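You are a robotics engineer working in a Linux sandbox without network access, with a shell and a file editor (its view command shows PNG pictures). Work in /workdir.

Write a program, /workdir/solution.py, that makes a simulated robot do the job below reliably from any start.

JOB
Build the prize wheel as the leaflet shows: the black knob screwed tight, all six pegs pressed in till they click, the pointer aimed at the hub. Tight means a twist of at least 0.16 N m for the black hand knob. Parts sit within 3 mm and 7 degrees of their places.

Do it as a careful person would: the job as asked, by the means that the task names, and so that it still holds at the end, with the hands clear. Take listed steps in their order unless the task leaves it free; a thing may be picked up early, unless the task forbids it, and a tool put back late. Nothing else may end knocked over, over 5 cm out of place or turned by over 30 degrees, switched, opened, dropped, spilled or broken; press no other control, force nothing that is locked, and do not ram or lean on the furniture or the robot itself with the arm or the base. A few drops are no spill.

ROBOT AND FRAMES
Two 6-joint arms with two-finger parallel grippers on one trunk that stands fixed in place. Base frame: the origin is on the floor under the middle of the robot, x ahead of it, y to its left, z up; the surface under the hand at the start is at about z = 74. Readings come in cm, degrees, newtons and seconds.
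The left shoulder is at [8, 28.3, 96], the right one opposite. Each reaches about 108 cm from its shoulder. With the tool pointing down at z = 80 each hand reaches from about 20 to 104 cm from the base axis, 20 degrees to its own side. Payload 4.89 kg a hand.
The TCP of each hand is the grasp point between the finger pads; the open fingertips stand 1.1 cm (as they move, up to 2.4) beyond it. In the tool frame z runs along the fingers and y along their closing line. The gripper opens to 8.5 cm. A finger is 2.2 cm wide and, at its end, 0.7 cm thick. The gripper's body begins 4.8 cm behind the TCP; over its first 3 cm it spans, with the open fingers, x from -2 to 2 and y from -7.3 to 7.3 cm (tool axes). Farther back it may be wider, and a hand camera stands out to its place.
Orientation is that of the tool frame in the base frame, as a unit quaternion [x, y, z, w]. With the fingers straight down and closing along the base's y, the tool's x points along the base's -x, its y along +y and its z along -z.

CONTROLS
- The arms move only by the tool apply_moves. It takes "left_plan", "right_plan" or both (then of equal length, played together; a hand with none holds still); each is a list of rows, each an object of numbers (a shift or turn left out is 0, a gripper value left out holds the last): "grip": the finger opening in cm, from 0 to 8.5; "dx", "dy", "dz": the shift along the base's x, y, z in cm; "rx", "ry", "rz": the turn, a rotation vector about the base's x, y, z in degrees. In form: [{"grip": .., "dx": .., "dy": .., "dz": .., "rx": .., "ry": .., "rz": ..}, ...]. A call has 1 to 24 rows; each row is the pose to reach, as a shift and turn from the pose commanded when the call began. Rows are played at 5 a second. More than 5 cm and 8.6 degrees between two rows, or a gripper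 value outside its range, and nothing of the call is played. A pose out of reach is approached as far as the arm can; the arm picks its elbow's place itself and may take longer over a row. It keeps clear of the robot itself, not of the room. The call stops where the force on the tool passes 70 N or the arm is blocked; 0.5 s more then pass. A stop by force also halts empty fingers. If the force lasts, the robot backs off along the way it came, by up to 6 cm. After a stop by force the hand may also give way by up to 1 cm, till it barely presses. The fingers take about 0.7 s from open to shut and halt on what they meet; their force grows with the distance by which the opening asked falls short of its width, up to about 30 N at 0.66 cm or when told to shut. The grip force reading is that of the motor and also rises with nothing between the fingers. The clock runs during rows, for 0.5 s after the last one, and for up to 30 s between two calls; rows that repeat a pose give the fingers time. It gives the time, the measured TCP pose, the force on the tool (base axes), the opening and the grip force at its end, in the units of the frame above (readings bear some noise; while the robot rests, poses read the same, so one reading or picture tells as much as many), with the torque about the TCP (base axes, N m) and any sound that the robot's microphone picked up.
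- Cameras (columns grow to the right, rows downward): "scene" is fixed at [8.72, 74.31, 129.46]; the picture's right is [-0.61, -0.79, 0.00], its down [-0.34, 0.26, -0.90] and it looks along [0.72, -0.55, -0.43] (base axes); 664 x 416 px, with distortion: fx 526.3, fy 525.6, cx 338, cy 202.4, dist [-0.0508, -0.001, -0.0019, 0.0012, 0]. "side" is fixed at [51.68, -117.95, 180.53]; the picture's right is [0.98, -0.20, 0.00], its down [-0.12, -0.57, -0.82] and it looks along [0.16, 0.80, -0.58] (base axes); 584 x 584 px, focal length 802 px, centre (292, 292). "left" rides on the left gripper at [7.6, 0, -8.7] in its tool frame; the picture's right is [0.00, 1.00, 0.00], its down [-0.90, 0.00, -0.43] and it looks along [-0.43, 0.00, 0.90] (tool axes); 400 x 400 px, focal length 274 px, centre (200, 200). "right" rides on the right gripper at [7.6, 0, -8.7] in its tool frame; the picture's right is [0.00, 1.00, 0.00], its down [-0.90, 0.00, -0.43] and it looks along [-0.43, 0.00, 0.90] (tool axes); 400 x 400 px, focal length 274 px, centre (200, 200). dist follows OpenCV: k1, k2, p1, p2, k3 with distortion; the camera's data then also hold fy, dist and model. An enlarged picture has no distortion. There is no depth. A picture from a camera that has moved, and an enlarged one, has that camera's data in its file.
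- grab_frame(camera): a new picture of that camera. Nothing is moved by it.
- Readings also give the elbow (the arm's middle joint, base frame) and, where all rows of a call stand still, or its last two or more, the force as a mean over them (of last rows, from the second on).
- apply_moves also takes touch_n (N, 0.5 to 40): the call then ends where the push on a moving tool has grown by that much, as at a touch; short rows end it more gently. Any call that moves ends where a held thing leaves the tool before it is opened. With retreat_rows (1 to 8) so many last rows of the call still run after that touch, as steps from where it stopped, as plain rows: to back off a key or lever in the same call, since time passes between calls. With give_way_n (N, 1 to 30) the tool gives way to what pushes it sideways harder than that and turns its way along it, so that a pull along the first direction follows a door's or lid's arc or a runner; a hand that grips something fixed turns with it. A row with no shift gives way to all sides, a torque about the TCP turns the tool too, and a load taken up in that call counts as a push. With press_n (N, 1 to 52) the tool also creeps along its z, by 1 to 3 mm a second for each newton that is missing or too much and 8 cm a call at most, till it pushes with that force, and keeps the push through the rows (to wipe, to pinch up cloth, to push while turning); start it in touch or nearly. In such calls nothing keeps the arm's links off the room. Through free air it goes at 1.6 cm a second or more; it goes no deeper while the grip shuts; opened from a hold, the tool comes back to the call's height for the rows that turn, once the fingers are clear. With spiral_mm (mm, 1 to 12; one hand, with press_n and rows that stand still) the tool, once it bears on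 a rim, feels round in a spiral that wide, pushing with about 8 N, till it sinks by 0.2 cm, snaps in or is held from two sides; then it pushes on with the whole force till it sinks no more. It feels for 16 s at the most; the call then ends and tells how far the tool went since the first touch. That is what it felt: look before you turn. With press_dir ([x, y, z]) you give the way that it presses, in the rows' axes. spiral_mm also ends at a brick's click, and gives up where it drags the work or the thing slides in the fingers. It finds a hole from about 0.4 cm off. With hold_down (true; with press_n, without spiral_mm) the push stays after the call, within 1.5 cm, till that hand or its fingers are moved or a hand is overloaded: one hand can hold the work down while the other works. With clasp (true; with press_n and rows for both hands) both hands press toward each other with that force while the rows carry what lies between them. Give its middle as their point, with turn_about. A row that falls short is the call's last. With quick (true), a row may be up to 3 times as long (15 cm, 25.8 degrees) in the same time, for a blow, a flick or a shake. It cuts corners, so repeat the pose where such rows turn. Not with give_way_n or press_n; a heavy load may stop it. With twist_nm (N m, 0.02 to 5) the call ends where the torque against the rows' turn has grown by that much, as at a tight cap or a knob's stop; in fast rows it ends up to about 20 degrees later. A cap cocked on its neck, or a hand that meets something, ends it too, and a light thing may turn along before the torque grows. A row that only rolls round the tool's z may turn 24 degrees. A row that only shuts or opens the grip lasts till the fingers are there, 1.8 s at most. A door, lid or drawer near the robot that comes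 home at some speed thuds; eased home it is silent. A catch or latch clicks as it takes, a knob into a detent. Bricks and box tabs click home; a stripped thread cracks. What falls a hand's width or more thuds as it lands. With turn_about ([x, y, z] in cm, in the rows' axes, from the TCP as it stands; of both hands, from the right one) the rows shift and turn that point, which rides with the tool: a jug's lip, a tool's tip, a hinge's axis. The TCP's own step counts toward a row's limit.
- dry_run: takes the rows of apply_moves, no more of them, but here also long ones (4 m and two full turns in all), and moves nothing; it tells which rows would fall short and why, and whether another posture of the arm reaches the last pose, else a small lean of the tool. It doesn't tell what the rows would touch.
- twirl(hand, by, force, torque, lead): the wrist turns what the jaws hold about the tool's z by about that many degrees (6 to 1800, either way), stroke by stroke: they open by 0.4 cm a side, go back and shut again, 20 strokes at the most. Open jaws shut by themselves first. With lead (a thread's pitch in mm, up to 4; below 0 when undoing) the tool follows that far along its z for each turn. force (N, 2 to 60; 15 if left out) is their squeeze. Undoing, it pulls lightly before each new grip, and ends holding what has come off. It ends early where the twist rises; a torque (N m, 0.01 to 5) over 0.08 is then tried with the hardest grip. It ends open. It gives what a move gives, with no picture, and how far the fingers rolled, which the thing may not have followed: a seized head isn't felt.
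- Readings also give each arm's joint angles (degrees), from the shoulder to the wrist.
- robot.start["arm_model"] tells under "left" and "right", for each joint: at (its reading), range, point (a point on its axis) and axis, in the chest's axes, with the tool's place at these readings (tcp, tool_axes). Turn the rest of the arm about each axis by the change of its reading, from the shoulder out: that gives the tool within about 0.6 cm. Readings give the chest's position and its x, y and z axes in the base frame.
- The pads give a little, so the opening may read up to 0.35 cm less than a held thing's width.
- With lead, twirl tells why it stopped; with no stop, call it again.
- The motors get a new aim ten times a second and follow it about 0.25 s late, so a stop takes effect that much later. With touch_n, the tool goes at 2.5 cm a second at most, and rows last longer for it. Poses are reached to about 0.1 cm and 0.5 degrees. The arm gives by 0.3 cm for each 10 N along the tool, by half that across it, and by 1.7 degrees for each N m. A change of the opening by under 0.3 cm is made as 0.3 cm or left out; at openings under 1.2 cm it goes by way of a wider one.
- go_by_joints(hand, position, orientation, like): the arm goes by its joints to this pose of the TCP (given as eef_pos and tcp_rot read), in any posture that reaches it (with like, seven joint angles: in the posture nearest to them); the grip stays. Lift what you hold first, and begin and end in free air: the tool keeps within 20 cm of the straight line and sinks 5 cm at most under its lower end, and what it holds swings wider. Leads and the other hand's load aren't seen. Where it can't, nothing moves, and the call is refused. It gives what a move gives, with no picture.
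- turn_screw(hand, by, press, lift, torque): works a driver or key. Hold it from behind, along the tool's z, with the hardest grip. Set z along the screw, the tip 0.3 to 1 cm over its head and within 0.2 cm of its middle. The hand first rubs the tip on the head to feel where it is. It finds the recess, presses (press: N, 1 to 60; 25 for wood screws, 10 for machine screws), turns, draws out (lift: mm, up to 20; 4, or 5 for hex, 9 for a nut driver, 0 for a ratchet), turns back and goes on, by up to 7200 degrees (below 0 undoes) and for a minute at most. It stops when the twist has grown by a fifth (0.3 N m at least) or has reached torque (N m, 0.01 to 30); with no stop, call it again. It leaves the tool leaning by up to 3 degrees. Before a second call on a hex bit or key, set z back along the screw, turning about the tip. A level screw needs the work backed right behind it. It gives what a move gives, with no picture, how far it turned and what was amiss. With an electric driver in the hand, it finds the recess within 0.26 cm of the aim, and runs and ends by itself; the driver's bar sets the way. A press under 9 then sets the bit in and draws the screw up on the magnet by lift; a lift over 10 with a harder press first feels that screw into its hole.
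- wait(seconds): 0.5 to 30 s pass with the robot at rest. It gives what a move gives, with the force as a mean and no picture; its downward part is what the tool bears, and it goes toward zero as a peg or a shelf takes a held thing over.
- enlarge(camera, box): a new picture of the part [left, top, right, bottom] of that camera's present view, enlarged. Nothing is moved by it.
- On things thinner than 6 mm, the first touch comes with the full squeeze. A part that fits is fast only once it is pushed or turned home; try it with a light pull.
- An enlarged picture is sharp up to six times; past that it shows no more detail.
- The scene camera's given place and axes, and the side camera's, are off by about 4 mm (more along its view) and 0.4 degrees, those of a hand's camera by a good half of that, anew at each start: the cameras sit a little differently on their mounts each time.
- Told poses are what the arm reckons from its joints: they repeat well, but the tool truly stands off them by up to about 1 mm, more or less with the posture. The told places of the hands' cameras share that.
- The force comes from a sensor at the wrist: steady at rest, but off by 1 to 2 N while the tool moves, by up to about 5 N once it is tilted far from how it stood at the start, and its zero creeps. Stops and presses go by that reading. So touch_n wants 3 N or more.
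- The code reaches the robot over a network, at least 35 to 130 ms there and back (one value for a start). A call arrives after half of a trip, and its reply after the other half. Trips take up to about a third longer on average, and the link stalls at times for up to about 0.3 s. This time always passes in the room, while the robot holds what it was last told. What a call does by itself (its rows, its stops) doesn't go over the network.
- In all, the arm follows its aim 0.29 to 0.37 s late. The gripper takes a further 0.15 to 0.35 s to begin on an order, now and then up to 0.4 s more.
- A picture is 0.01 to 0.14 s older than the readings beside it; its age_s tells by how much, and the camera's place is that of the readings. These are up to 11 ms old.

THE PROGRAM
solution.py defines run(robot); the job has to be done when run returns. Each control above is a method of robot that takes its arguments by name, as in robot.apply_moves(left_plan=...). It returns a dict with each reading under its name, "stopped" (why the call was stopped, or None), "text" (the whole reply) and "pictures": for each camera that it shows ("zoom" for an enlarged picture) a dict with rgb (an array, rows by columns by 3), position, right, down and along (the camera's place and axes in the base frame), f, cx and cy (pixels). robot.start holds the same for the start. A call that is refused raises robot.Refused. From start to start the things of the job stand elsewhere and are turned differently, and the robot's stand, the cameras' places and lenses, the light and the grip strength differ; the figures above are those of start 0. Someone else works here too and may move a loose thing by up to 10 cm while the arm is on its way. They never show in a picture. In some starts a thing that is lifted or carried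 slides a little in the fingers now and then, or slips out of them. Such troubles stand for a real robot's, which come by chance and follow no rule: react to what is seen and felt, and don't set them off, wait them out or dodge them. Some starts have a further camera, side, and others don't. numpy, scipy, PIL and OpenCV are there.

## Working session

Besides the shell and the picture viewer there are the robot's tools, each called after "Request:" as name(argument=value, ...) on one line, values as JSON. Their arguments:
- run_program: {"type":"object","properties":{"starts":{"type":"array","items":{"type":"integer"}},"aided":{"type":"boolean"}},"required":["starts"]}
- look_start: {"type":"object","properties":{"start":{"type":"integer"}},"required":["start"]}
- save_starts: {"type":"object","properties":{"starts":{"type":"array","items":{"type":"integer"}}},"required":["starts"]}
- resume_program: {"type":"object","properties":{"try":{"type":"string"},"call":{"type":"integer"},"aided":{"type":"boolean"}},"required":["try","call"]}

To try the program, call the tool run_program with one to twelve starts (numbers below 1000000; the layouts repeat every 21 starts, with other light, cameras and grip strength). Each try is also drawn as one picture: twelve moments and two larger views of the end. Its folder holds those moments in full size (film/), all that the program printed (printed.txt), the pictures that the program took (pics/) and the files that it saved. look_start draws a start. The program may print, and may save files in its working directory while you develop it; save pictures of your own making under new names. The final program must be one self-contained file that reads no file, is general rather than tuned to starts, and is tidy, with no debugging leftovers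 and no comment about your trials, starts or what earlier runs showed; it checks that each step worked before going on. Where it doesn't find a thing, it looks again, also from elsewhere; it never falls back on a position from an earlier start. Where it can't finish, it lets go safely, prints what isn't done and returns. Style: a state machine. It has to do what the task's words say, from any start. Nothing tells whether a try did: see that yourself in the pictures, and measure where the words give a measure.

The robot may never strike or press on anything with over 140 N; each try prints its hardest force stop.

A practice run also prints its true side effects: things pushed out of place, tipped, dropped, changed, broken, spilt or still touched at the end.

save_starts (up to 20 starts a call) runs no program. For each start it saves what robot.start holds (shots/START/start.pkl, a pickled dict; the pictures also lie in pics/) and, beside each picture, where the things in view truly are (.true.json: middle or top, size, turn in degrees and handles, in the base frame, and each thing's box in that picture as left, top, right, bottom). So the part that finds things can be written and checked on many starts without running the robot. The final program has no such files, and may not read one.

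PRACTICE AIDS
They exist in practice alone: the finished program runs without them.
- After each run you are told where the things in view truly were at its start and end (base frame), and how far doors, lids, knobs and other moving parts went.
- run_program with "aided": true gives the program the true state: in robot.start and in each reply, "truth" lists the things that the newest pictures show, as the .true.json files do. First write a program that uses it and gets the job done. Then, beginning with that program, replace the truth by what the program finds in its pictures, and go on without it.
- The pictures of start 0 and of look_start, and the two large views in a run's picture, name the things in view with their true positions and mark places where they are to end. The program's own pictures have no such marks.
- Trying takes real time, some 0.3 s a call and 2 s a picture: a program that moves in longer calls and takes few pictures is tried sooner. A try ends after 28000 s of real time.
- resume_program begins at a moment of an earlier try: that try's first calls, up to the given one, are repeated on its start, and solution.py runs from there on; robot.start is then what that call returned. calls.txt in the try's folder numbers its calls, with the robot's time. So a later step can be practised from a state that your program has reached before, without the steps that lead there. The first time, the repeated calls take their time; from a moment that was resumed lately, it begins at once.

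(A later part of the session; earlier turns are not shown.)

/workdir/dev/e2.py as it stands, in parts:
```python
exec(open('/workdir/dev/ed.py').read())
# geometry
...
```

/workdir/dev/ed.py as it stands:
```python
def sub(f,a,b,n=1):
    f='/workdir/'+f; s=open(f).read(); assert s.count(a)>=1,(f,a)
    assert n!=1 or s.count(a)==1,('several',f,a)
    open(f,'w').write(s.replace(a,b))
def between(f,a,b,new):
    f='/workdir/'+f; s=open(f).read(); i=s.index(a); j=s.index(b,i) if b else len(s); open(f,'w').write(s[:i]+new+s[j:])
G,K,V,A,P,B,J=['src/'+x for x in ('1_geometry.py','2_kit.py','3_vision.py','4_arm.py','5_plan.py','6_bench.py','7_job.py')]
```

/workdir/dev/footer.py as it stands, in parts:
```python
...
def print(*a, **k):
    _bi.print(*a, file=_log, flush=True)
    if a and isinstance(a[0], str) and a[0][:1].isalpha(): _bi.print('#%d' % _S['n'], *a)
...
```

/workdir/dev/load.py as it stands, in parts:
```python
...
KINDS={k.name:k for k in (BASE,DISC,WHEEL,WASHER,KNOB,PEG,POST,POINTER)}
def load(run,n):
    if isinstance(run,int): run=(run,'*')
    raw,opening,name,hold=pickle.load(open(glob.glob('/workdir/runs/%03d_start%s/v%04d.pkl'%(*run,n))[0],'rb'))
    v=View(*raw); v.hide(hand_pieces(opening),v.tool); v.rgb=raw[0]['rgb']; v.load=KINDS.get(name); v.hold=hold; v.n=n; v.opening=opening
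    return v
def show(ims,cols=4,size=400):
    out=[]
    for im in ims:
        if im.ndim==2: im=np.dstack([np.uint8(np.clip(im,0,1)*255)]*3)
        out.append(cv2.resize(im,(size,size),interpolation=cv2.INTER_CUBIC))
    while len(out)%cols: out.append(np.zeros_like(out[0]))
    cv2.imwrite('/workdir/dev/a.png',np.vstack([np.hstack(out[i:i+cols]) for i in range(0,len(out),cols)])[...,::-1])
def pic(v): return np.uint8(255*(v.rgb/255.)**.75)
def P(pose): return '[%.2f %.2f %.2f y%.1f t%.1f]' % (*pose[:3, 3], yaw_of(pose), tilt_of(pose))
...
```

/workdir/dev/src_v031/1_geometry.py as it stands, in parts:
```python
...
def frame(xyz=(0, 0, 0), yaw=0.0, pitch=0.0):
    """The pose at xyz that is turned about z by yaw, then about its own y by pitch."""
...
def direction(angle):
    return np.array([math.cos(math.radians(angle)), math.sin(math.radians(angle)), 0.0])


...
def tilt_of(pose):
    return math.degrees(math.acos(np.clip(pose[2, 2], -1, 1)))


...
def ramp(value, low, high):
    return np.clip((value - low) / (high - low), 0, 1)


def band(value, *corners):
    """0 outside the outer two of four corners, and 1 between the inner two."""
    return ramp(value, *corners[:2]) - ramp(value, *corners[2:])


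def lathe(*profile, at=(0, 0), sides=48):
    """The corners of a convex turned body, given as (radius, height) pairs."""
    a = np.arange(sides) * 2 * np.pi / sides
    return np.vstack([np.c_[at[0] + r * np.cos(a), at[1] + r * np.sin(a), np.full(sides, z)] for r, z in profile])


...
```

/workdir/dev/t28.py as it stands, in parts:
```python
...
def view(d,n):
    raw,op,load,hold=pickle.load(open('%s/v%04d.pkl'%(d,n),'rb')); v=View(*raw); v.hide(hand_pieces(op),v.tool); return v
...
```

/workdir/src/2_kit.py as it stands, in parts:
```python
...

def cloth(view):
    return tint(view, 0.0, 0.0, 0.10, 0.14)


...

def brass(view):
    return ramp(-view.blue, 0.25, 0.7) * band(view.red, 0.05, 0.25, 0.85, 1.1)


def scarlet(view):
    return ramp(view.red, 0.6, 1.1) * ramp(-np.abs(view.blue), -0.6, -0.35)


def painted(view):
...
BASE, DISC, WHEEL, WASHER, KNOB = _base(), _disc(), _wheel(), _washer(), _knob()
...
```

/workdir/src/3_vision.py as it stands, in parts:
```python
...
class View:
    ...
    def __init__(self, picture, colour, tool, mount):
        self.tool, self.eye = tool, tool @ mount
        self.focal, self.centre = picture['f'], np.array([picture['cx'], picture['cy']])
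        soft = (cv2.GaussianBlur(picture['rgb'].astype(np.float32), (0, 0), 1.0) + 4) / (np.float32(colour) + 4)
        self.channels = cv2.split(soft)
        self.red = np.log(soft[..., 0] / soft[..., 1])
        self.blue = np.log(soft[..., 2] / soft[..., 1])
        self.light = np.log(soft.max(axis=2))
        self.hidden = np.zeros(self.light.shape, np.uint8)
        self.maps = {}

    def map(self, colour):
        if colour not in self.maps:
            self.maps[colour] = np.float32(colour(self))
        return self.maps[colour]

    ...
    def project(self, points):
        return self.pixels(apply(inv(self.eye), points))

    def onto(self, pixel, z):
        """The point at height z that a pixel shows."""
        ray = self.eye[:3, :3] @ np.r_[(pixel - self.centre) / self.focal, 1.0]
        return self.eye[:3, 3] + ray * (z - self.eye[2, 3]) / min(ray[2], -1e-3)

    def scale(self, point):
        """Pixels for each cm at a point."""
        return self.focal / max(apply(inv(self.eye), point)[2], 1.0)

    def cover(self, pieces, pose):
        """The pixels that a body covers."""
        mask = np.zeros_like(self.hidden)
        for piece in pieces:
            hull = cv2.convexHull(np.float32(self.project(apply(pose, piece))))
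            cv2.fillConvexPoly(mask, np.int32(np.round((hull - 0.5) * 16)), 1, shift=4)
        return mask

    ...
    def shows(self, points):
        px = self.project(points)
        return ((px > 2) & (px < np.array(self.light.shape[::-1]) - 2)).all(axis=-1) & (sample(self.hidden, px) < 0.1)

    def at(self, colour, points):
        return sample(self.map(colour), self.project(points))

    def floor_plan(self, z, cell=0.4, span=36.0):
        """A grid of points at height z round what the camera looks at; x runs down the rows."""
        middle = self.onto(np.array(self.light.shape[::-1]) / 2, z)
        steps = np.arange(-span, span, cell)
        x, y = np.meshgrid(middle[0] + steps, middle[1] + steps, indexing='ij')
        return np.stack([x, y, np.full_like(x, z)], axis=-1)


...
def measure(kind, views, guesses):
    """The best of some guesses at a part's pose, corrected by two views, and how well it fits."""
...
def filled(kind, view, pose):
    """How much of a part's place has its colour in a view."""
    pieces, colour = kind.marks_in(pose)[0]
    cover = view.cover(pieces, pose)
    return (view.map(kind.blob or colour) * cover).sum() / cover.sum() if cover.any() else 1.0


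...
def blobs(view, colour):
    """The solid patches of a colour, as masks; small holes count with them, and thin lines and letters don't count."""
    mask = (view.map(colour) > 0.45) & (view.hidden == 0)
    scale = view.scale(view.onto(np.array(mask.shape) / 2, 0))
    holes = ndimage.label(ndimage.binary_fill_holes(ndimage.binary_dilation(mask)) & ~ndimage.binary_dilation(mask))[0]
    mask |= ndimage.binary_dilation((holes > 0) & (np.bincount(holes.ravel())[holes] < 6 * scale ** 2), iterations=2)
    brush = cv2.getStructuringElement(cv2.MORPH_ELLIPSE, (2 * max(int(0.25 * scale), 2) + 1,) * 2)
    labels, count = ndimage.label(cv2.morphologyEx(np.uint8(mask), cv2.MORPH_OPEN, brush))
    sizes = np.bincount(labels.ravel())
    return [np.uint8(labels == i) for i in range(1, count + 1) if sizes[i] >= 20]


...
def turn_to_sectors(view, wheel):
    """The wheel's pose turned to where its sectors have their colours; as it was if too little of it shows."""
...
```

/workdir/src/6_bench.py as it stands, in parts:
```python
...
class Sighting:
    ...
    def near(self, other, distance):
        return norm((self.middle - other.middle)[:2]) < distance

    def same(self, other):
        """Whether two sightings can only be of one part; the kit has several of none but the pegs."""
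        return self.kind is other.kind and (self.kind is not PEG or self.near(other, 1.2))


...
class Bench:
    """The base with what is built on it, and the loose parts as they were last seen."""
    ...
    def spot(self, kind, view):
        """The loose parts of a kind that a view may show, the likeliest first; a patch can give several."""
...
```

View /workdir/dev/a.png

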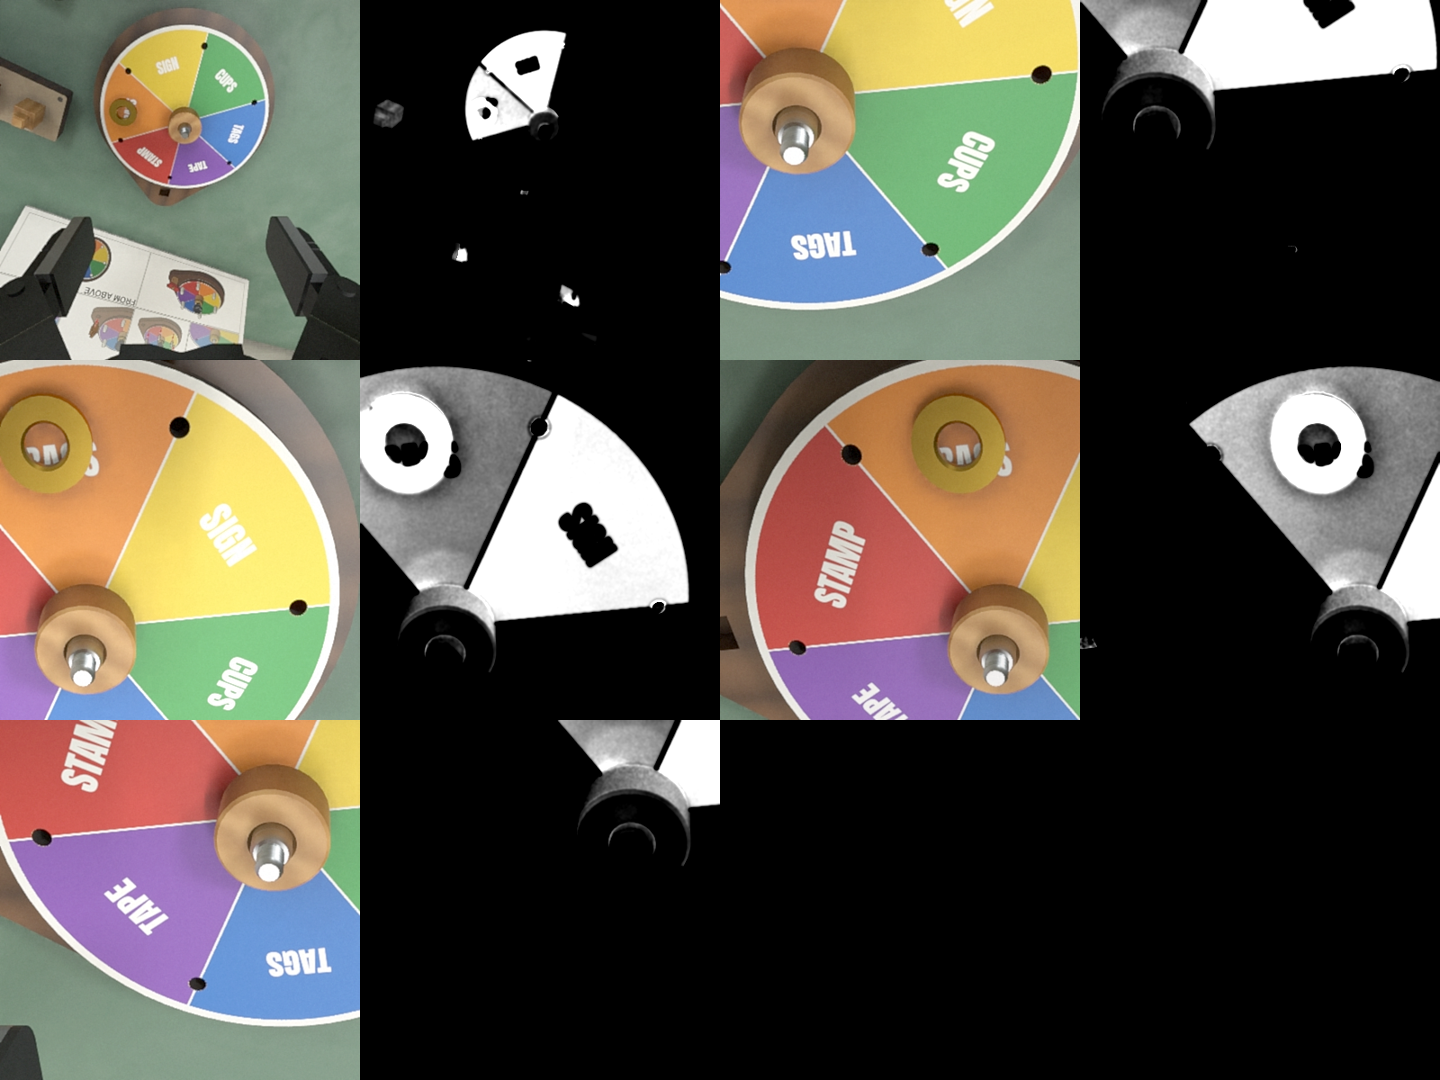

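```bash
cd /workdir; cat > /tmp/t.py <<'E'
exec(open('/workdir/dev/load.py').read())
import re,os
def st(v,c): return 'r%s b%s l%s'%tuple(np.percentile(a[c],[3,50,97]) for a in (v.red,v.blue,v.light))
for f in sorted(glob.glob('/workdir/runs/03[4-7]_*/log.txt'))[::2]:
    d=os.path.dirname(f); run=tuple(int(x) for x in re.findall(r'(\d+)_start(\d+)',d)[0]); s=open(f).read(); out=str(run)
    for m in list(re.finditer(r'measure v(\d+) washer \d+ guesses -> \[(\S+) (\S+) (\S+) y(\S+) t0.0\] q(0.9|1)',s))[:1]:
        v=load(run,int(m[1])); pose=frame(list(map(float,m.groups()[1:4])))
        c=(cv2.erode(v.cover(WASHER.solid,pose),np.ones((5,5),np.uint8))>0)&(v.cover([lathe((0.85,0.5))],pose)==0)&(v.hidden==0)
        out+=' washer '+st(v,c)
    m=list(re.finditer(r'fit v(\d+) painted q(0\.9\d|1\.00).*\n\s+-> \[(\S+) (\S+) (2.80) y(\S+)',s))
    if m:
        m=m[0]; v=load(run,int(m[1])); pose=turn_to_sectors(v,frame(list(map(float,m.groups()[2:5])),float(m[6])))
        for k,name in ((3,'yellow'),(4,'orange')):
            c=np.zeros_like(v.hidden)
            for r,a in ((3.3,0),(7.7,0),(7,-17),(7,17)): c|=v.cover([lathe((0.4,1),at=r*direction(30+60*k+a))],pose)
            c=(c>0)&(v.hidden==0)
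            if c.any(): out+='\n         %s '%name+st(v,c)
    print(out)
E
python3 /tmp/t.py
```

```text
(34, 42) washer r[0.47 0.49 0.6 ] b[-1.21 -1.08 -0.76] l[0.   0.13 0.21]
         yellow r[0.36 0.36 0.37] b[-1.07 -1.02 -0.94] l[0.8  0.89 0.92]
         orange r[0.7  0.71 0.74] b[-0.6  -0.54 -0.52] l[0.84 0.97 0.97]
(34, 44) washer r[0.47 0.5  0.61] b[-1.31 -1.15 -0.8 ] l[-0.17 -0.06 -0.01]
         yellow r[0.37 0.38 0.4 ] b[-1.3  -1.22 -1.13] l[0.53 0.65 0.68]
         orange r[0.74 0.77 0.79] b[-0.77 -0.71 -0.64] l[0.65 0.73 0.8 ]
(34, 46) washer r[0.48 0.49 0.53] b[-1.07 -1.02 -0.55] l[0.31 0.33 0.36]
         yellow r[0.35 0.36 0.37] b[-1.07 -0.99 -0.94] l[0.76 0.88 0.92]
         orange r[0.7  0.71 0.74] b[-0.59 -0.54 -0.51] l[0.82 0.9  0.91]
(34, 48) washer r[0.48 0.49 0.53] b[-1.05 -1.   -0.54] l[0.1  0.13 0.21]
         yellow r[0.35 0.35 0.37] b[-0.91 -0.86 -0.83] l[0.97 1.04 1.05]
         orange r[0.69 0.7  0.72] b[-0.58 -0.51 -0.49] l[0.98 1.02 1.03]
(34, 50) washer r[0.26 0.51 0.53] b[-1.17 -1.06 -0.67] l[-0.68  0.11  0.14]
         yellow r[0.35 0.36 0.38] b[-0.95 -0.89 -0.84] l[0.83 0.96 0.97]
         orange r[0.68 0.69 0.72] b[-0.58 -0.51 -0.48] l[0.86 0.96 0.96]
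(34, 52) washer r[0.47 0.48 0.54] b[-1.12 -1.04 -0.64] l[-0.02  0.1   0.18]
(35, 54) washer r[0.48 0.49 0.6 ] b[-1.21 -1.11 -0.73] l[-0.01  0.15  0.18]
         yellow r[0.35 0.36 0.37] b[-0.96 -0.92 -0.87] l[0.85 0.98 0.99]
         orange r[0.68 0.7  0.72] b[-0.58 -0.53 -0.49] l[0.92 0.99 1.  ]
(35, 56) washer r[0.47 0.49 0.53] b[-1.17 -1.1  -0.64] l[0.12 0.15 0.17]
         yellow r[0.36 0.37 0.38] b[-1.07 -0.97 -0.92] l[0.88 1.   1.04]
         orange r[0.77 0.78 0.79] b[-0.82 -0.75 -0.72] l[0.79 0.86 0.89]
(35, 58) washer r[0.5  0.53 0.63] b[-1.31 -1.16 -0.8 ] l[0.16 0.31 0.33]
         yellow r[0.37 0.38 0.39] b[-1.18 -1.08 -1.02] l[0.91 1.   1.03]
         orange r[0.75 0.77 0.79] b[-0.68 -0.61 -0.58] l[0.96 1.05 1.06]
(36, 60) washer r[0.48 0.5  0.55] b[-1.14 -1.04 -0.65] l[0.02 0.18 0.22]
         yellow r[0.37 0.38 0.39] b[-0.93 -0.87 -0.81] l[0.89 0.93 0.95]
         orange r[0.75 0.77 0.79] b[-0.73 -0.67 -0.61] l[0.82 0.87 0.91]
(36, 63) washer r[0.49 0.5  0.62] b[-1.21 -1.1  -0.79] l[-0.08  0.07  0.1 ]
         yellow r[0.37 0.38 0.38] b[-1.05 -1.01 -0.93] l[0.79 0.88 0.92]
         orange r[0.71 0.72 0.76] b[-0.6  -0.53 -0.5 ] l[0.82 0.93 0.94]
(36, 65) washer r[0.48 0.5  0.61] b[-1.23 -1.09 -0.78] l[0.11 0.23 0.26]
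         yellow r[0.38 0.39 0.4 ] b[-1.25 -1.17 -1.09] l[0.6  0.79 0.81]
         orange r[0.76 0.78 0.8 ] b[-0.77 -0.71 -0.66] l[0.78 0.85 0.9 ]
(36, 67) washer r[0.46 0.49 0.53] b[-1.15 -1.05 -0.59] l[0.06 0.11 0.14]
         yellow r[0.35 0.36 0.36] b[-1.08 -1.   -0.95] l[0.83 0.93 0.97]
         orange r[0.7  0.71 0.74] b[-0.61 -0.56 -0.53] l[0.88 0.96 0.97]
(37, 60) washer r[0.48 0.5  0.56] b[-1.16 -1.05 -0.58] l[-0.06  0.14  0.18]
         yellow r[0.37 0.38 0.39] b[-0.95 -0.88 -0.84] l[0.79 0.84 0.86]
         orange r[0.76 0.78 0.79] b[-0.73 -0.68 -0.62] l[0.73 0.78 0.82]
(37, 70) washer r[0.46 0.48 0.52] b[-1.15 -1.05 -0.51] l[0.18 0.21 0.26]
         yellow r[0.36 0.36 0.37] b[-1.08 -0.98 -0.91] l[0.86 0.93 1.  ]
         orange r[0.7  0.71 0.75] b[-0.62 -0.54 -0.5 ] l[0.87 1.   1.01]
(37, 72) washer r[0.46 0.48 0.51] b[-1.13 -1.04 -0.67] l[0.12 0.16 0.19]
         yellow r[0.34 0.35 0.37] b[-1.11 -1.03 -0.98] l[0.68 0.82 0.84]
         orange r[0.62 0.68 0.74] b[-0.68 -0.58 -0.47] l[0.74 0.85 0.86]
(37, 74) washer r[0.47 0.48 0.57] b[-1.03 -0.99 -0.64] l[-0.02  0.2   0.23]
         yellow r[0.36 0.37 0.38] b[-1.06 -0.97 -0.91] l[0.84 0.93 0.99]
         orange r[0.71 0.72 0.76] b[-0.62 -0.55 -0.5 ] l[0.87 0.98 0.99]
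```

```bash
cd /workdir; cat > /tmp/e.py <<'E'
exec(open('/workdir/dev/ed.py').read())
sub(K,'''    return ramp(-view.blue, 0.25, 0.7) * band(view.red, 0.05, 0.25, 0.85, 1.1)
''','''    """Its hue lies between the wheel's yellow and orange, but ranges wider where it is darker than those."""
    shaded = band(view.red, 0.05, 0.25, 0.85, 1.1) * ramp(-view.light, -0.4, -0.2)
    return ramp(-view.blue, 0.25, 0.7) * np.maximum(band(view.red, 0.39, 0.45, 0.58, 0.66), shaded)
''')
E
python3 /tmp/e.py; cat > dev/regress.py <<'E'
exec(open('/workdir/dev/load.py').read())
import re,os,time
def second(run,n):
    k=n+1
    while not glob.glob('/workdir/runs/%03d_start%d/v%04d.pkl'%(*run,k)): k+=1
    return k
def redo(run,n,kind,p,b=None):
    views=[load(run,n),load(run,second(run,n))]; b=b or Bench(); part=Sighting(kind,p,1)
    seen = sorted((new for new in b.spot(kind, views[0]) if new.near(part, 3)), key=lambda new: norm(new.middle - part.middle))
    g=[new.pose for new in seen if new.same(seen[0])] + [part.pose]
    pose,q=measure(kind,views,g)
    return pose,q,max([s.score for s in seen],default=0),filled(kind,views[0],pose)
def regress(runs,names):
    bad=0;tot=0;sc=[]
    for f in sorted(glob.glob('/workdir/runs/'+runs+'_*/log.txt')):
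        d=os.path.dirname(f); run=tuple(int(x) for x in re.findall(r'(\d+)_start(\d+)',d)[0])
        for m in re.finditer(r'measure v(\d+) (%s) \d+ guesses -> \[(\S+) (\S+) (\S+) y(\S+) t(\S+)\] q(\S+)'%names,open(f).read()):
            n=int(m[1]); kind=KINDS[m[2]]; x,y,z,yaw,t,q=map(float,m.groups()[2:])
            if q<0.6: continue
            old=frame((x,y,z),yaw,t); p,q2,s,fl=redo(run,n,kind,old); tot+=1; sc.append((s,fl))
            if norm(p[:3,3]-old[:3,3])>0.05 or abs(tilt_of(p)-t)>3 or q2<q-0.1 or fl<.6: print(run,n,kind.name,P(old),q,'->',P(p),'%.2f spot %.2f fill %.2f'%(q2,s,fl)); bad+=1
    print(bad,tot,np.percentile(sc,[0,10,50],axis=0))
E
cat > /tmp/t.py <<'E'
exec(open('/workdir/dev/regress.py').read())
regress('03[2-7]','washer')
b=Bench(); b.base=frame((81.55,13.6,0),14); b.wheel=frame((81.55,13.6,2.8),14)
ims=[]
for n in (130,133,134,204):
    v=load((37,73),n); ims+=[pic(v),v.map(brass)]
    print(n,[(P(s.pose),round(s.score,2)) for s in b.spot(WASHER,v)])
show(ims,4,300)
E
python3 /tmp/t.py
```

```text
(34, 50) 111 washer [70.64 12.58 -0.00 y0.0 t0.0] 0.88 -> [70.64 12.58 -0.00 y-0.0 t0.0] 0.79 spot 0.72 fill 0.50
(35, 55) 146 washer [89.83 -7.34 1.12 y-0.1 t55.1] 0.98 -> [89.62 -7.54 1.00 y13.4 t52.1] 0.65 spot 0.83 fill 0.85
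(35, 57) 192 washer [83.93 -2.13 2.05 y0.0 t0.0] 1.0 -> [83.93 -2.13 2.05 y-0.0 t0.0] 0.90 spot 0.67 fill 0.50
(35, 57) 258 washer [83.92 -2.12 2.05 y0.0 t0.0] 0.99 -> [83.92 -2.12 2.05 y-0.0 t0.0] 0.90 spot 0.69 fill 0.53
(35, 57) 324 washer [83.92 -2.11 2.05 y0.0 t0.0] 1.0 -> [83.92 -2.11 2.05 y-0.0 t0.0] 0.88 spot 0.68 fill 0.52
(35, 58) 284 washer [88.55 -2.77 2.84 y-10.4 t46.1] 0.63 -> [88.31 -2.59 3.27 y6.5 t73.5] 0.94 spot 0.77 fill 0.87
(35, 58) 418 washer [88.46 -2.80 2.95 y-10.6 t46.7] 0.63 -> [88.26 -2.59 3.29 y6.6 t73.8] 0.95 spot 0.73 fill 0.86
(36, 61) 144 washer [83.76 -2.97 2.05 y0.0 t0.0] 0.9 -> [83.76 -2.97 2.05 y-0.0 t0.0] 0.72 spot 0.00 fill 0.11
(36, 65) 111 washer [86.93 -7.41 2.05 y0.0 t0.0] 1.0 -> [86.93 -7.41 2.05 y0.0 t0.0] 0.90 spot 0.75 fill 0.52
(36, 66) 123 washer [88.42 -25.29 2.05 y0.0 t0.0] 0.99 -> [88.42 -25.29 2.05 y-0.0 t0.0] 0.98 spot 0.90 fill 0.59
(36, 68) 131 washer [88.28 -19.17 2.05 y0.0 t0.0] 1.0 -> [88.28 -19.17 2.05 y-0.0 t0.0] 0.85 spot 0.66 fill 0.42
(37, 71) 111 washer [70.54 12.65 -0.00 y0.0 t0.0] 1.0 -> [70.54 12.65 -0.00 y-0.0 t0.0] 0.99 spot 0.88 fill 0.59
(37, 72) 112 washer [88.43 -21.24 2.05 y0.0 t0.0] 0.98 -> [88.43 -21.24 2.05 y-0.0 t0.0] 0.82 spot 0.57 fill 0.39
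13 73 [[0.   0.11]
 [0.74 0.54]
 [0.95 0.77]]
130 [('[83.50 7.48 3.80 y0.0 t0.0]', np.float64(0.91))]
133 [('[83.52 7.47 3.80 y0.0 t0.0]', np.float64(0.8))]
134 [('[83.50 7.41 3.80 y0.0 t0.0]', np.float64(0.92))]
204 [('[83.51 7.48 3.80 y0.0 t0.0]', np.float64(0.92))]
```

View /workdir/dev/a.png

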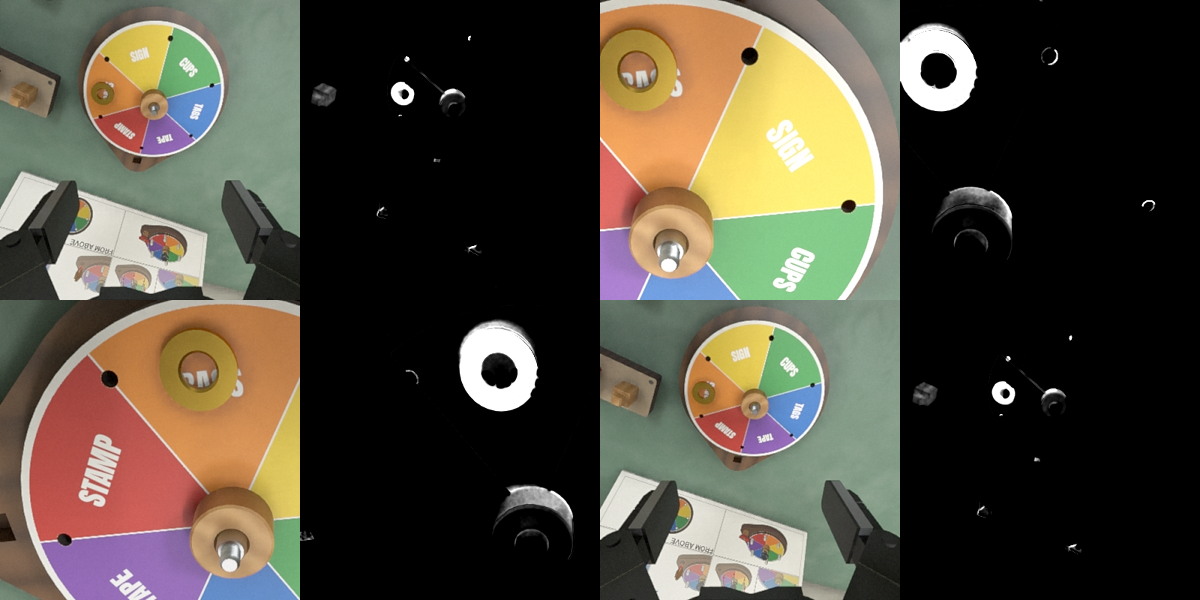

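```bash
cd /workdir; cat > /tmp/e.py <<'E'
exec(open('/workdir/dev/ed.py').read())
between(K,'def brass','def scarlet','''def brass(view):
    """Its hue lies between the wheel's yellow and orange. A glint can look like those, but is smaller than a sector."""
    yellowish = ramp(-view.blue, 0.25, 0.7) * band(view.red, 0.05, 0.25, 0.85, 1.1)
    paint = (yellowish > 0.1) & (np.abs(view.red - 0.52) > 0.1) & (view.light > 0.25)
    return yellowish * ~(paint & (patch_sizes(paint) > 10 * view.table_scale ** 2))


''')
sub(K,'''def cloth(view):''','''def patch_sizes(mask):
    """For each pixel of a mask, the size of the patch that it belongs to."""
    labels = ndimage.label(mask)[0]
    return np.bincount(labels.ravel())[labels]


def cloth(view):''')
sub(V,'''        self.maps = {}
''','''        self.table_scale = self.scale(self.onto(np.array(self.light.shape[::-1]) / 2, 0))
        self.maps = {}
''')
sub(V,'''    scale = view.scale(view.onto(np.array(mask.shape) / 2, 0))
    holes = ndimage.label(ndimage.binary_fill_holes(ndimage.binary_dilation(mask)) & ~ndimage.binary_dilation(mask))[0]
    mask |= ndimage.binary_dilation((holes > 0) & (np.bincount(holes.ravel())[holes] < 6 * scale ** 2), iterations=2)
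    brush = cv2.getStructuringElement(cv2.MORPH_ELLIPSE, (2 * max(int(0.25 * scale), 2) + 1,) * 2)
''','''    holes = ndimage.binary_fill_holes(ndimage.binary_dilation(mask)) & ~ndimage.binary_dilation(mask)
    mask |= ndimage.binary_dilation(holes & (patch_sizes(holes) < 6 * view.table_scale ** 2), iterations=2)
    brush = cv2.getStructuringElement(cv2.MORPH_ELLIPSE, (2 * max(int(0.25 * view.table_scale), 2) + 1,) * 2)
''')
E
python3 /tmp/e.py; python3 /tmp/t.py;  sed -n '/#323/,/#537/p' runs/037_start70/log.txt | grep -v "^   #\|^        ->" | cut -c1-200 | head -60
```

```text
(35, 55) 146 washer [89.83 -7.34 1.12 y-0.1 t55.1] 0.98 -> [89.62 -7.54 1.00 y13.4 t52.1] 0.65 spot 0.83 fill 0.85
(36, 61) 144 washer [83.76 -2.97 2.05 y0.0 t0.0] 0.9 -> [83.76 -2.97 2.05 y-0.0 t0.0] 0.90 spot 0.67 fill 0.54
2 73 [[0.67 0.54]
 [0.81 0.76]
 [0.96 0.78]]
130 [('[83.50 7.49 3.80 y0.0 t0.0]', np.float64(0.87))]
133 [('[83.51 7.47 3.80 y0.0 t0.0]', np.float64(0.81))]
134 [('[83.49 7.41 3.80 y0.0 t0.0]', np.float64(0.92))]
204 [('[83.51 7.47 3.80 y0.0 t0.0]', np.float64(0.87))]
aim: the peg slipped out of the fingers
== recover peg  cpu 44
      fit v328 painted q0.76 [-0.12 -0.    0.    0.   -0.    0.  ]
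      fit v328 off_cloth q1.00 [-0.1  -0.01 -0.   -0.    0.   -0.14]
      fit v328 off_cloth q1.00 [-0.1  -0.01 -0.   -0.    0.   -1.34]
== choose peg  cpu 48
== find peg  cpu 48
      measure v335 peg 4 guesses -> [75.99 -17.23 2.20 y-107.5 t90.0] q0.86
   chose [75.99 -17.23 2.20 y-107.5 t90.0] 1.00 of ['84,53,1.6:0.64', '85,57,2.2:0.56', '76,-28,1.6:0.95', '73,-5,2.2:0.47', '76,-23,1.6:0.95', '71,-1,2.9:0.59', '76,-17,2.2:1.00']
== plan peg  cpu 51
   grasp right [75.73 -17.88 3.94 y-2.5 l0.0] 7.6 False [65.47 0.98 0.65 y-107.5 t90.0]
== pick peg  cpu 62
      fit v345 white q0.90 [ 0.02  0.01 -0.    0.   -0.    0.03]
== set_down peg  cpu 62
== find peg  cpu 62
      measure v356 peg 4 guesses -> [75.78 -22.98 1.55 y0.0 t0.0] q1.00
   chose [75.78 -22.98 1.55 y0.0 t0.0] 1.00 of ['84,53,1.6:0.64', '85,57,2.2:0.56', '76,-28,1.6:0.95', '73,-5,2.2:0.47', '71,-1,2.9:0.59', '65,1,0.6:1.00', '76,-23,1.5:1.00']
== plan peg  cpu 64
   grasp right [75.78 -22.98 4.34 y0.0 l0.0] 0.0 True False
== pick peg  cpu 64
      fit v360 white q1.00 [ 0.02 -0.03 -0.    0.   -0.   -0.  ]
== aim peg  cpu 64
      fit v366 dark q1.00 [ 0.09 -0.04  0.    0.   -0.    0.  ]
== insert peg  cpu 64
      gap 0.48
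== click peg  cpu 64
== check peg  cpu 64
      fit v373 painted q0.80 [ 0.04  0.05  0.    0.   -0.    0.  ]
      fit v373 off_cloth q1.00 [-0.    0.   -0.   -0.    0.    0.01]
      fit v373 off_cloth q1.00 [-0.    0.   -0.   -0.    0.   -1.34]
== choose peg  cpu 65
== find peg  cpu 65
      measure v375 peg 4 guesses -> [75.76 -27.59 1.55 y0.0 t0.0] q1.00
   chose [75.76 -27.59 1.55 y0.0 t0.0] 1.00 of ['84,53,1.6:0.64', '85,57,2.2:0.56', '73,-5,2.2:0.47', '71,-1,2.9:0.59', '65,1,0.6:1.00', '76,-28,1.5:1.00']
== plan peg  cpu 67
   grasp right [75.66 -27.59 4.38 y0.0 l3.0] 0.3 True False
== pick peg  cpu 67
      fit v379 white q1.00 [ 0.04 -0.04 -0.    0.   -0.   -0.  ]
== aim peg  cpu 67
      fit v386 dark q1.00 [-0.   -0.03  0.    0.   -0.    0.  ]
== insert peg  cpu 67
      gap 0.48
== click peg  cpu 67
== check peg  cpu 67
      fit v393 painted q0.77 [-0.01 -0.09  0.    0.   -0.    0.  ]
      fit v393 off_cloth q1.00 [ 0.01 -0.02 -0.   -0.    0.    0.09]
      fit v393 off_cloth q1.00 [ 0.01 -0.02 -0.   -0.    0.   -1.24]
== choose peg  cpu 67
== find peg  cpu 67
      measure v397 peg 1 guesses -> [84.87 53.31 2.05 y0.0 t0.0] q0.35
   chose [84.48 52.89 1.55 y0.0 t0.0] 0.64 of ['85,57,2.2:0.56', '73,-5,2.2:0.47', '71,-1,2.9:0.59', '65,1,0.6:1.00', '85,68,2.2:0.61', '85,71,2.2:0.59']
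== find peg  cpu 69
      measure v403 peg 2 guesses -> [65.19 1.17 0.65 y-107.8 t90.0] q0.92
   chose [65.19 1.17 0.65 y-107.8 t90.0] 1.00 of ['85,57,2.2:0.56', '71,-1,2.9:0.59', '85,68,2.2:0.61', '85,71,2.2:0.59', '65,1,0.7:1.00']
== plan peg  cpu 71
   grasp left [64.30 -1.58 2.05 y-107.8 l-60.0] 6.5 True False
== pick peg  cpu 71
      fit v408 white q0.99 [-0.02  0.01 -0.    0.   -0.    0.21]
== aim peg  cpu 71
      fit v416 dark q1.00 [ 0.07  0.03  0.   -0.   -0.    0.  ]
```

View /workdir/dev/a.png

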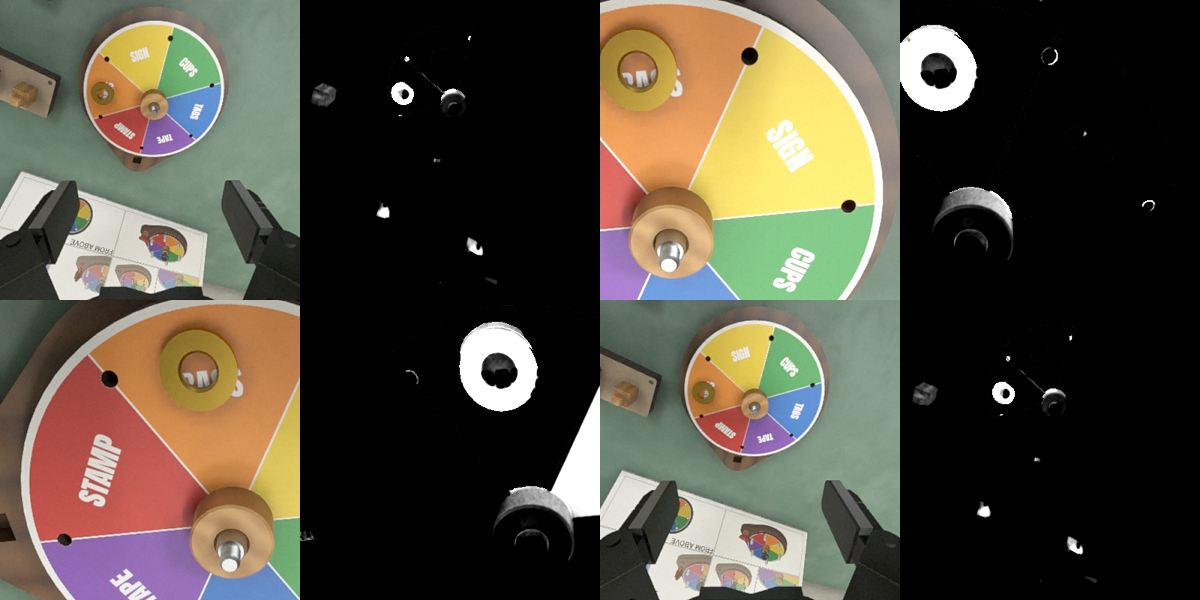

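```bash
cd /workdir; sed -n '/fit v416/,/DROP peg at .73.9/p' runs/037_start70/log.txt | grep  "measure\|chose\|^[a-z]\|grasp" | cut -c1-200 | head -30; echo; sed -n '/#297/,/#337/p' runs/037_start72/log.txt | grep -v "^        ->" | cut -c1-190 | tail -42
```

```text
      measure v428 peg 1 guesses -> [71.61 -0.88 2.05 y0.0 t0.0] q0.15
   chose [71.31 -0.99 2.90 y0.0 t0.0] 0.59 of ['85,57,2.2:0.56', '85,68,2.2:0.61', '85,71,2.2:0.59']
      measure v435 peg 1 guesses -> [84.70 67.72 2.21 y-0.8 t90.0] q0.26
   chose [84.61 67.65 2.21 y10.0 t90.0] 0.61 of ['85,57,2.2:0.56', '85,71,2.2:0.59']
      measure v440 peg 1 guesses -> [85.12 71.31 2.21 y-0.7 t90.0] q0.32
   chose [84.80 71.42 2.21 y0.0 t90.0] 0.59 of ['85,57,2.2:0.56']
      measure v445 peg 1 guesses -> [84.66 56.94 2.21 y-1.9 t90.0] q0.26
   chose [84.66 56.69 2.20 y10.0 t90.0] 0.56 of []
      measure v460 peg 1 guesses -> [103.39 76.61 -0.14 y-89.5 t90.0] q0.21
   chose [102.82 76.93 0.65 y-90.0 t90.0] 0.62 of ['94,68,1.6:0.71']
      measure v465 peg 1 guesses -> [94.44 68.26 0.26 y0.0 t0.0] q0.34
   chose [94.12 68.11 1.55 y0.0 t0.0] 0.71 of []
      measure v492 peg 1 guesses -> [79.70 64.17 -2.04 y-0.0 t0.0] q0.20
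   chose [78.97 63.28 0.90 y0.0 t0.0] 0.70 of ['79,64,0.7:0.62', '88,71,2.2:0.50', '86,61,1.6:0.70']
      measure v497 peg 1 guesses -> [85.67 60.49 2.05 y0.0 t0.0] q0.35
   chose [85.80 60.81 1.55 y0.0 t0.0] 0.70 of ['79,64,0.7:0.62', '88,71,2.2:0.50']
      measure v502 peg 1 guesses -> [79.00 62.37 2.70 y106.5 t90.0] q0.16
   chose [79.26 63.52 0.66 y40.0 t90.0] 0.62 of ['88,71,2.2:0.50']
      measure v507 peg 1 guesses -> [87.38 71.76 2.20 y0.6 t90.0] q0.25
   chose [87.67 71.47 2.21 y10.0 t90.0] 0.50 of []
find: the peg is nowhere to be seen
      measure v549 peg 2 guesses -> [75.34 -7.11 0.66 y148.6 t90.0] q0.17
   chose [73.73 -5.79 2.66 y-40.0 t90.0] 0.50 of ['71,-19,2.2:0.80']
      measure v554 peg 4 guesses -> [70.77 -18.57 1.86 y3.3 t27.9] q0.82
   chose [70.77 -18.57 1.86 y3.3 t27.9] 1.00 of ['71,-19,1.9:1.00']
   grasp right [69.71 -19.33 4.33 y35.4 l27.9] 3.0 True False

   #310 t679 l  [64.32 -19.74 14.37 y31.5 l-0.1] F[ 1.1 -0.3  0.5] T[0.04, 0.12, 0.0] o8.52  
      measure v309 peg 4 guesses -> [66.60 -22.30 0.65 y-114.0 t90.0] q0.88
   chose [66.60 -22.30 0.65 y-114.0 t90.0] 1.00 of ['76,-23,1.6:0.93', '68,-0,0.7:0.66', '71,-13,1.6:0.96', '76,-18,1.6:0.94', '67,-22,0.7:1.00']
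== plan peg  cpu 47
   grasp right [65.43 -24.94 2.05 y-114.0 l-60.0] 9.7 True False
== pick peg  cpu 47
   #313 t686 l  [43.97 45.99 25.96 y26.8 l-0.3] F[ 0.6 -0.6 -0.1] T[0.12, 0.06, -0.01] o8.52  
   #314 t690 r  [66.15 -23.29 12.73 y5.0 l0.1] F[0.  0.7 0. ] T[-0.07, 0.0, 0.01] o2.52  
      fit v315 white q0.91 [ 0.01  0.13 -0.    0.   -0.    0.41]
   #316 t695 r  [65.38 -24.78 8.82 y-113.3 l-59.9] F[-1.3 -0.2 -1. ] T[0.14, -0.22, -0.21] o2.52  
   #317 t696 r  [65.38 -24.77 5.23 y-113.2 l-59.9] F[-1.2  0.  -1. ] T[0.12, -0.23, -0.19] o2.52  
   #318 t697 r  [65.43 -24.81 3.75 y-113.3 l-59.9] F[-1.4  0.2 -1. ] T[0.09, -0.22, -0.2] o2.52  
   #319 t699 r {'touch_n': 8} [65.44 -24.82 2.09 y-113.3 l-59.9] F[-2.   0.2  0.1] T[0.14, -0.26, -0.28] o2.52  
   #320 t700 r  [65.40 -24.82 2.10 y-113.3 l-60.1] F[-2.7  0.   2.6] T[0.22, -0.18, -0.17] o1.24  
   #321 t702 r  [65.47 -24.77 3.73 y-113.2 l-59.9] F[-1.6  0.2 -1.7] T[0.18, -0.28, -0.26] o1.24  
== aim peg  cpu 47
   #322 t707 r  [73.91 -13.86 13.28 y-48.2 l-17.6] F[-1.   1.  -0.2] T[-0.13, -0.1, -0.01] o1.24  
   #323 t712 r  [83.39 -1.55 12.49 y24.8 l30.3] F[ 0.  -0.1 -0.4] T[0.04, -0.09, 0.01] o1.24  
      fit v324 dark q1.00 [-0.08  0.13  0.    0.   -0.    0.  ]
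== insert peg  cpu 47
   #325 t714 r  [86.29 -0.06 8.62 y24.8 l30.2] F[ 0.   0.5 -0.1] T[-0.05, -0.06, -0.03] o1.24  
   #326 t716 r {'touch_n': 5} [86.27 -0.05 7.33 y24.8 l30.3] F[0.3 0.3 0.9] T[0.02, -0.1, -0.02] o1.24 STOP stopped in row 8 (right hand): touch 
      gap 0.62
   #327 t719 r {'press_n': 6} [86.31 -0.06 7.29 y24.8 l30.7] F[-0.4 -0.1  5.7] T[0.02, -0.21, -0.05] o1.24  
      gap 0.59
== click peg  cpu 47
   #328 t722 r {'press_n': 12} [86.38 -0.04 7.26 y25.0 l31.0] F[ 1.3  0.  12.1] T[0.06, -0.32, -0.05] o1.24  
      gap 0.57
   #329 t726 r {'press_n': 15} [86.39 -0.04 7.24 y25.1 l31.0] F[-0.1 -0.4 15.3] T[0.1, -0.3, -0.03] o1.24  
      gap 0.55
   #330 t729 r {'press_n': 20} [86.42 -0.11 6.89 y25.0 l31.5] F[-1.  -1.2 18.6] T[0.1, -0.37, -0.04] o1.24  
      gap 0.21
   #331 t732 r {'press_n': 27} [86.51 -0.23 6.15 y24.8 l31.8] F[-2.5 -5.1 27.6] T[0.12, -0.37, -0.13] o1.24  
   #332 t735 r  [86.49 -0.27 6.21 y24.8 l31.9] F[-0.4  0.5  1.2] T[0.05, -0.11, -0.02] o1.84  
   #333 t736 r  [86.30 -0.02 6.83 y24.8 l30.1] F[-0.1  0.4 -0.4] T[-0.03, -0.1, -0.04] o1.84  
== press peg  cpu 47
   #334 t739 r  [87.41 0.42 9.80 y19.6 l4.5] F[0.2 0.7 0.1] T[-0.11, 0.04, 0.01] o0.00  
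   #335 t742 r {'touch_n': 5} [87.41 0.45 7.70 y19.6 l4.5] F[-0.1  0.7  0.4] T[-0.1, 0.0, -0.01] o0.00  
press: the peg has fallen out of its hole
== recover peg  cpu 47
   #336 t745 r {'touch_n': 7} [87.41 0.42 12.84 y19.6 l4.5] F[0.  0.6 0. ] T[-0.06, 0.0, -0.02] o0.00  
   #337 t746 r  [85.54 -0.23 22.87 y19.2 l4.7] F[ 0.3  0.6 -0.2] T[-0.09, 0.05, -0.01] o8.52  
```

```bash
cd /workdir; for s in 60 69 70 71 72 74 75; do echo "## $s"; sed -n '/DROP post/,/== check post/p' runs/037_start$s/log.txt | grep  "measure\|^[a-z]\|grasp\|== set_down" | cut -c1-160; done
```

```text
## 60
aim: the post slipped out of the fingers
      measure v392 post 3 guesses -> [92.09 5.29 1.00 y-97.8 t90.0] q0.90
   grasp left [91.83 4.53 2.59 y-67.8 l15.0] 10.4 False [64.60 13.41 1.00 y-67.8 t90.0]
== set_down post  cpu 58
      measure v419 post 3 guesses -> [64.30 12.97 1.00 y-38.2 t90.0] q0.96
   grasp right [66.77 11.03 2.57 y141.8 l30.0] 6.0 True [64.56 -3.35 1.40 y0.0 t0.0]
== set_down post  cpu 62
      measure v443 post 3 guesses -> [64.49 -3.24 1.40 y-0.3 t0.0] q0.98
   grasp left [64.20 -3.24 5.08 y-0.3 l10.0] 1.2 True False
## 69
aim: the post slipped out of the fingers
      measure v455 post 3 guesses -> [89.55 -15.63 1.00 y-73.8 t90.0] q0.97
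   grasp right [90.43 -18.64 2.57 y106.2 l30.0] 7.2 True False
## 70
aim: the post slipped out of the fingers
      measure v653 post 3 guesses -> [88.35 -17.64 2.99 y-94.0 t81.0] q0.87
   grasp right [88.33 -18.01 4.76 y86.0 l0.0] 8.6 False [66.95 0.99 0.99 y-154.0 t81.0]
== set_down post  cpu 122
      measure v675 post 3 guesses -> [66.63 0.88 1.00 y-154.2 t90.0] q0.99
   grasp right [63.80 -0.48 2.57 y25.8 l30.0] 3.0 True False
## 71
aim: the post slipped out of the fingers
      measure v389 post 3 guesses -> [84.91 -3.44 1.00 y6.1 t90.0] q1.00
   grasp right [86.10 -3.32 2.57 y6.1 l0.0] 3.0 False [68.82 5.57 1.00 y36.1 t90.0]
== set_down post  cpu 50
      measure v414 post 3 guesses -> [68.77 5.61 1.00 y36.1 t90.0] q0.98
   grasp left [71.74 7.78 2.04 y36.1 l-60.0] 6.1 True [75.66 12.54 1.40 y0.0 t0.0]
== set_down post  cpu 54
      measure v433 post 3 guesses -> [75.66 12.58 1.40 y-0.1 t0.0] q0.96
   grasp left [75.66 12.58 4.97 y-0.1 l-0.0] 0.0 True False
## 72
aim: the post slipped out of the fingers
      measure v505 post 3 guesses -> [86.38 -11.83 3.05 y-109.0 t90.0] q0.91
   grasp right [86.12 -12.58 4.62 y71.0 l0.0] 7.4 False [72.43 -4.80 1.00 y-169.0 t90.0]
== set_down post  cpu 79
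      measure v527 post 3 guesses -> [72.50 -4.77 1.00 y-168.5 t90.0] q0.99
   grasp right [69.42 -5.40 2.57 y11.5 l30.0] 3.0 True False
## 74
aim: the post slipped out of the fingers
      measure v479 post 3 guesses -> [93.88 -3.05 3.19 y-89.8 t79.1] q0.90
   grasp left [93.66 -3.46 5.08 y-74.8 l30.0] 12.8 False [68.77 2.10 1.02 y-29.8 t79.1]
== set_down post  cpu 72
      measure v502 post 3 guesses -> [68.99 1.82 1.00 y-13.5 t90.0] q0.99
   grasp right [72.03 1.09 2.57 y166.5 l30.0] 8.4 True False
pick: the fingers did not get hold of the post
      measure v528 post 3 guesses -> [69.77 8.80 1.00 y-12.8 t90.0] q0.94
   grasp left [72.82 8.11 2.57 y-12.8 l-30.0] 3.0 True [69.75 16.91 1.00 y-72.8 t90.0]
== set_down post  cpu 78
      measure v552 post 3 guesses -> [69.68 17.02 1.01 y-72.1 t90.2] q0.96
   grasp right [70.81 13.52 2.03 y-72.1 l-60.2] 7.6 True False
## 75
aim: the post slipped out of the fingers
      measure v489 post 3 guesses -> [84.52 3.30 1.00 y155.4 t90.0] q0.99
   grasp right [81.56 4.66 2.53 y-24.6 l35.0] 4.0 True False
```

```bash
cd /workdir; ls shots | tr '\n' ' '; ls dev; ls pics | head; ls shots/1 shots/1/pics
```

```text
0 1 10 11 12 13 14 15 16 17 18 19 2 3 4 5 6 7 8 9 a.png
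all.txt
b.png
base.py
brief.py
drops.py
e1.py
e2.py
e3.py
e4.py
e5.py
e6.py
ed.py
exp_drop.py
exp_force.py
exp_press.py
exp_wheel.py
footer.py
holds.py
hues.pkl
hues.py
hues2.py
knobforce.py
knobturn.py
load.py
m0.png
m1.png
m2.png
m3.png
mkdrop.sh
mont.py
reach.py
regress.py
sheet.py
sol_keep.py
src_v019
src_v021
src_v025
src_v031
t1.py
t10.py
t11.py
t12.py
t13.py
t14.py
t15.py
t16.py
t17.py
t18.py
t19.py
t2.py
t20.py
t21.py
t22.py
t23.py
t24.py
t25.py
t26.py
t27.py
t28.py
t29.py
t3.py
t30.py
t4.py
t5.py
t6.py
t7.py
t8.py
t9.py
vis.py
shots/1:
pics
start.pkl

shots/1/pics:
000_left.json
000_left.png
000_left.true.json
000_right.json
000_right.png
000_right.true.json
000_scene.json
000_scene.png
000_scene.true.json
000_side.json
000_side.png
000_side.true.json
```

```bash
cd /workdir; cat > /tmp/t.py <<'E'
exec(open('/workdir/dev/load.py').read())
import os,re
# rectify the leaflet out of the stored whole views of each layout
tiles=[];seen=set()
for d in sorted(glob.glob('/workdir/runs/03[2-7]_*'),reverse=True):
    run=tuple(int(x) for x in re.findall(r'(\d+)_start(\d+)',d)[0])
    if run[1]%21 in seen: continue
    best=(0,None,None)
    for f in sorted(glob.glob(d+'/v*.pkl'))[:60]:
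        v=load(run,int(f[-8:-4]))
        if v.focal>300: continue
        grid=v.floor_plan(0,cell=0.25,span=40); m=(v.at(bright,grid)>0.5)&v.shows(grid)
        m=ndimage.binary_opening(ndimage.binary_fill_holes(ndimage.binary_closing(m,iterations=3)),iterations=6); l,n=ndimage.label(m)
        if n:
            s=np.bincount(l.ravel())[1:]; k=s.argmax()+1; c=grid[l==k].mean(0)
            if s.max()>best[0] and c[0]<75: best=(s.max(),v,c)
    if best[1] is None: continue
    seen.add(run[1]%21); v,c=best[1:]
    st=np.arange(-15,15,0.1); x,y=np.meshgrid(c[0]-st,c[1]-st,indexing='ij'); px=np.float32(v.project(np.stack([x,y,0*x],-1)))
    im=cv2.remap(pic(v),px,None,cv2.INTER_CUBIC); cv2.putText(im,str(run[1]%21),(5,20),0,.7,(255,0,255),2); tiles.append(im)
show(tiles,5,300); print(len(tiles))
E
python3 /tmp/t.py
```

```text
18
```

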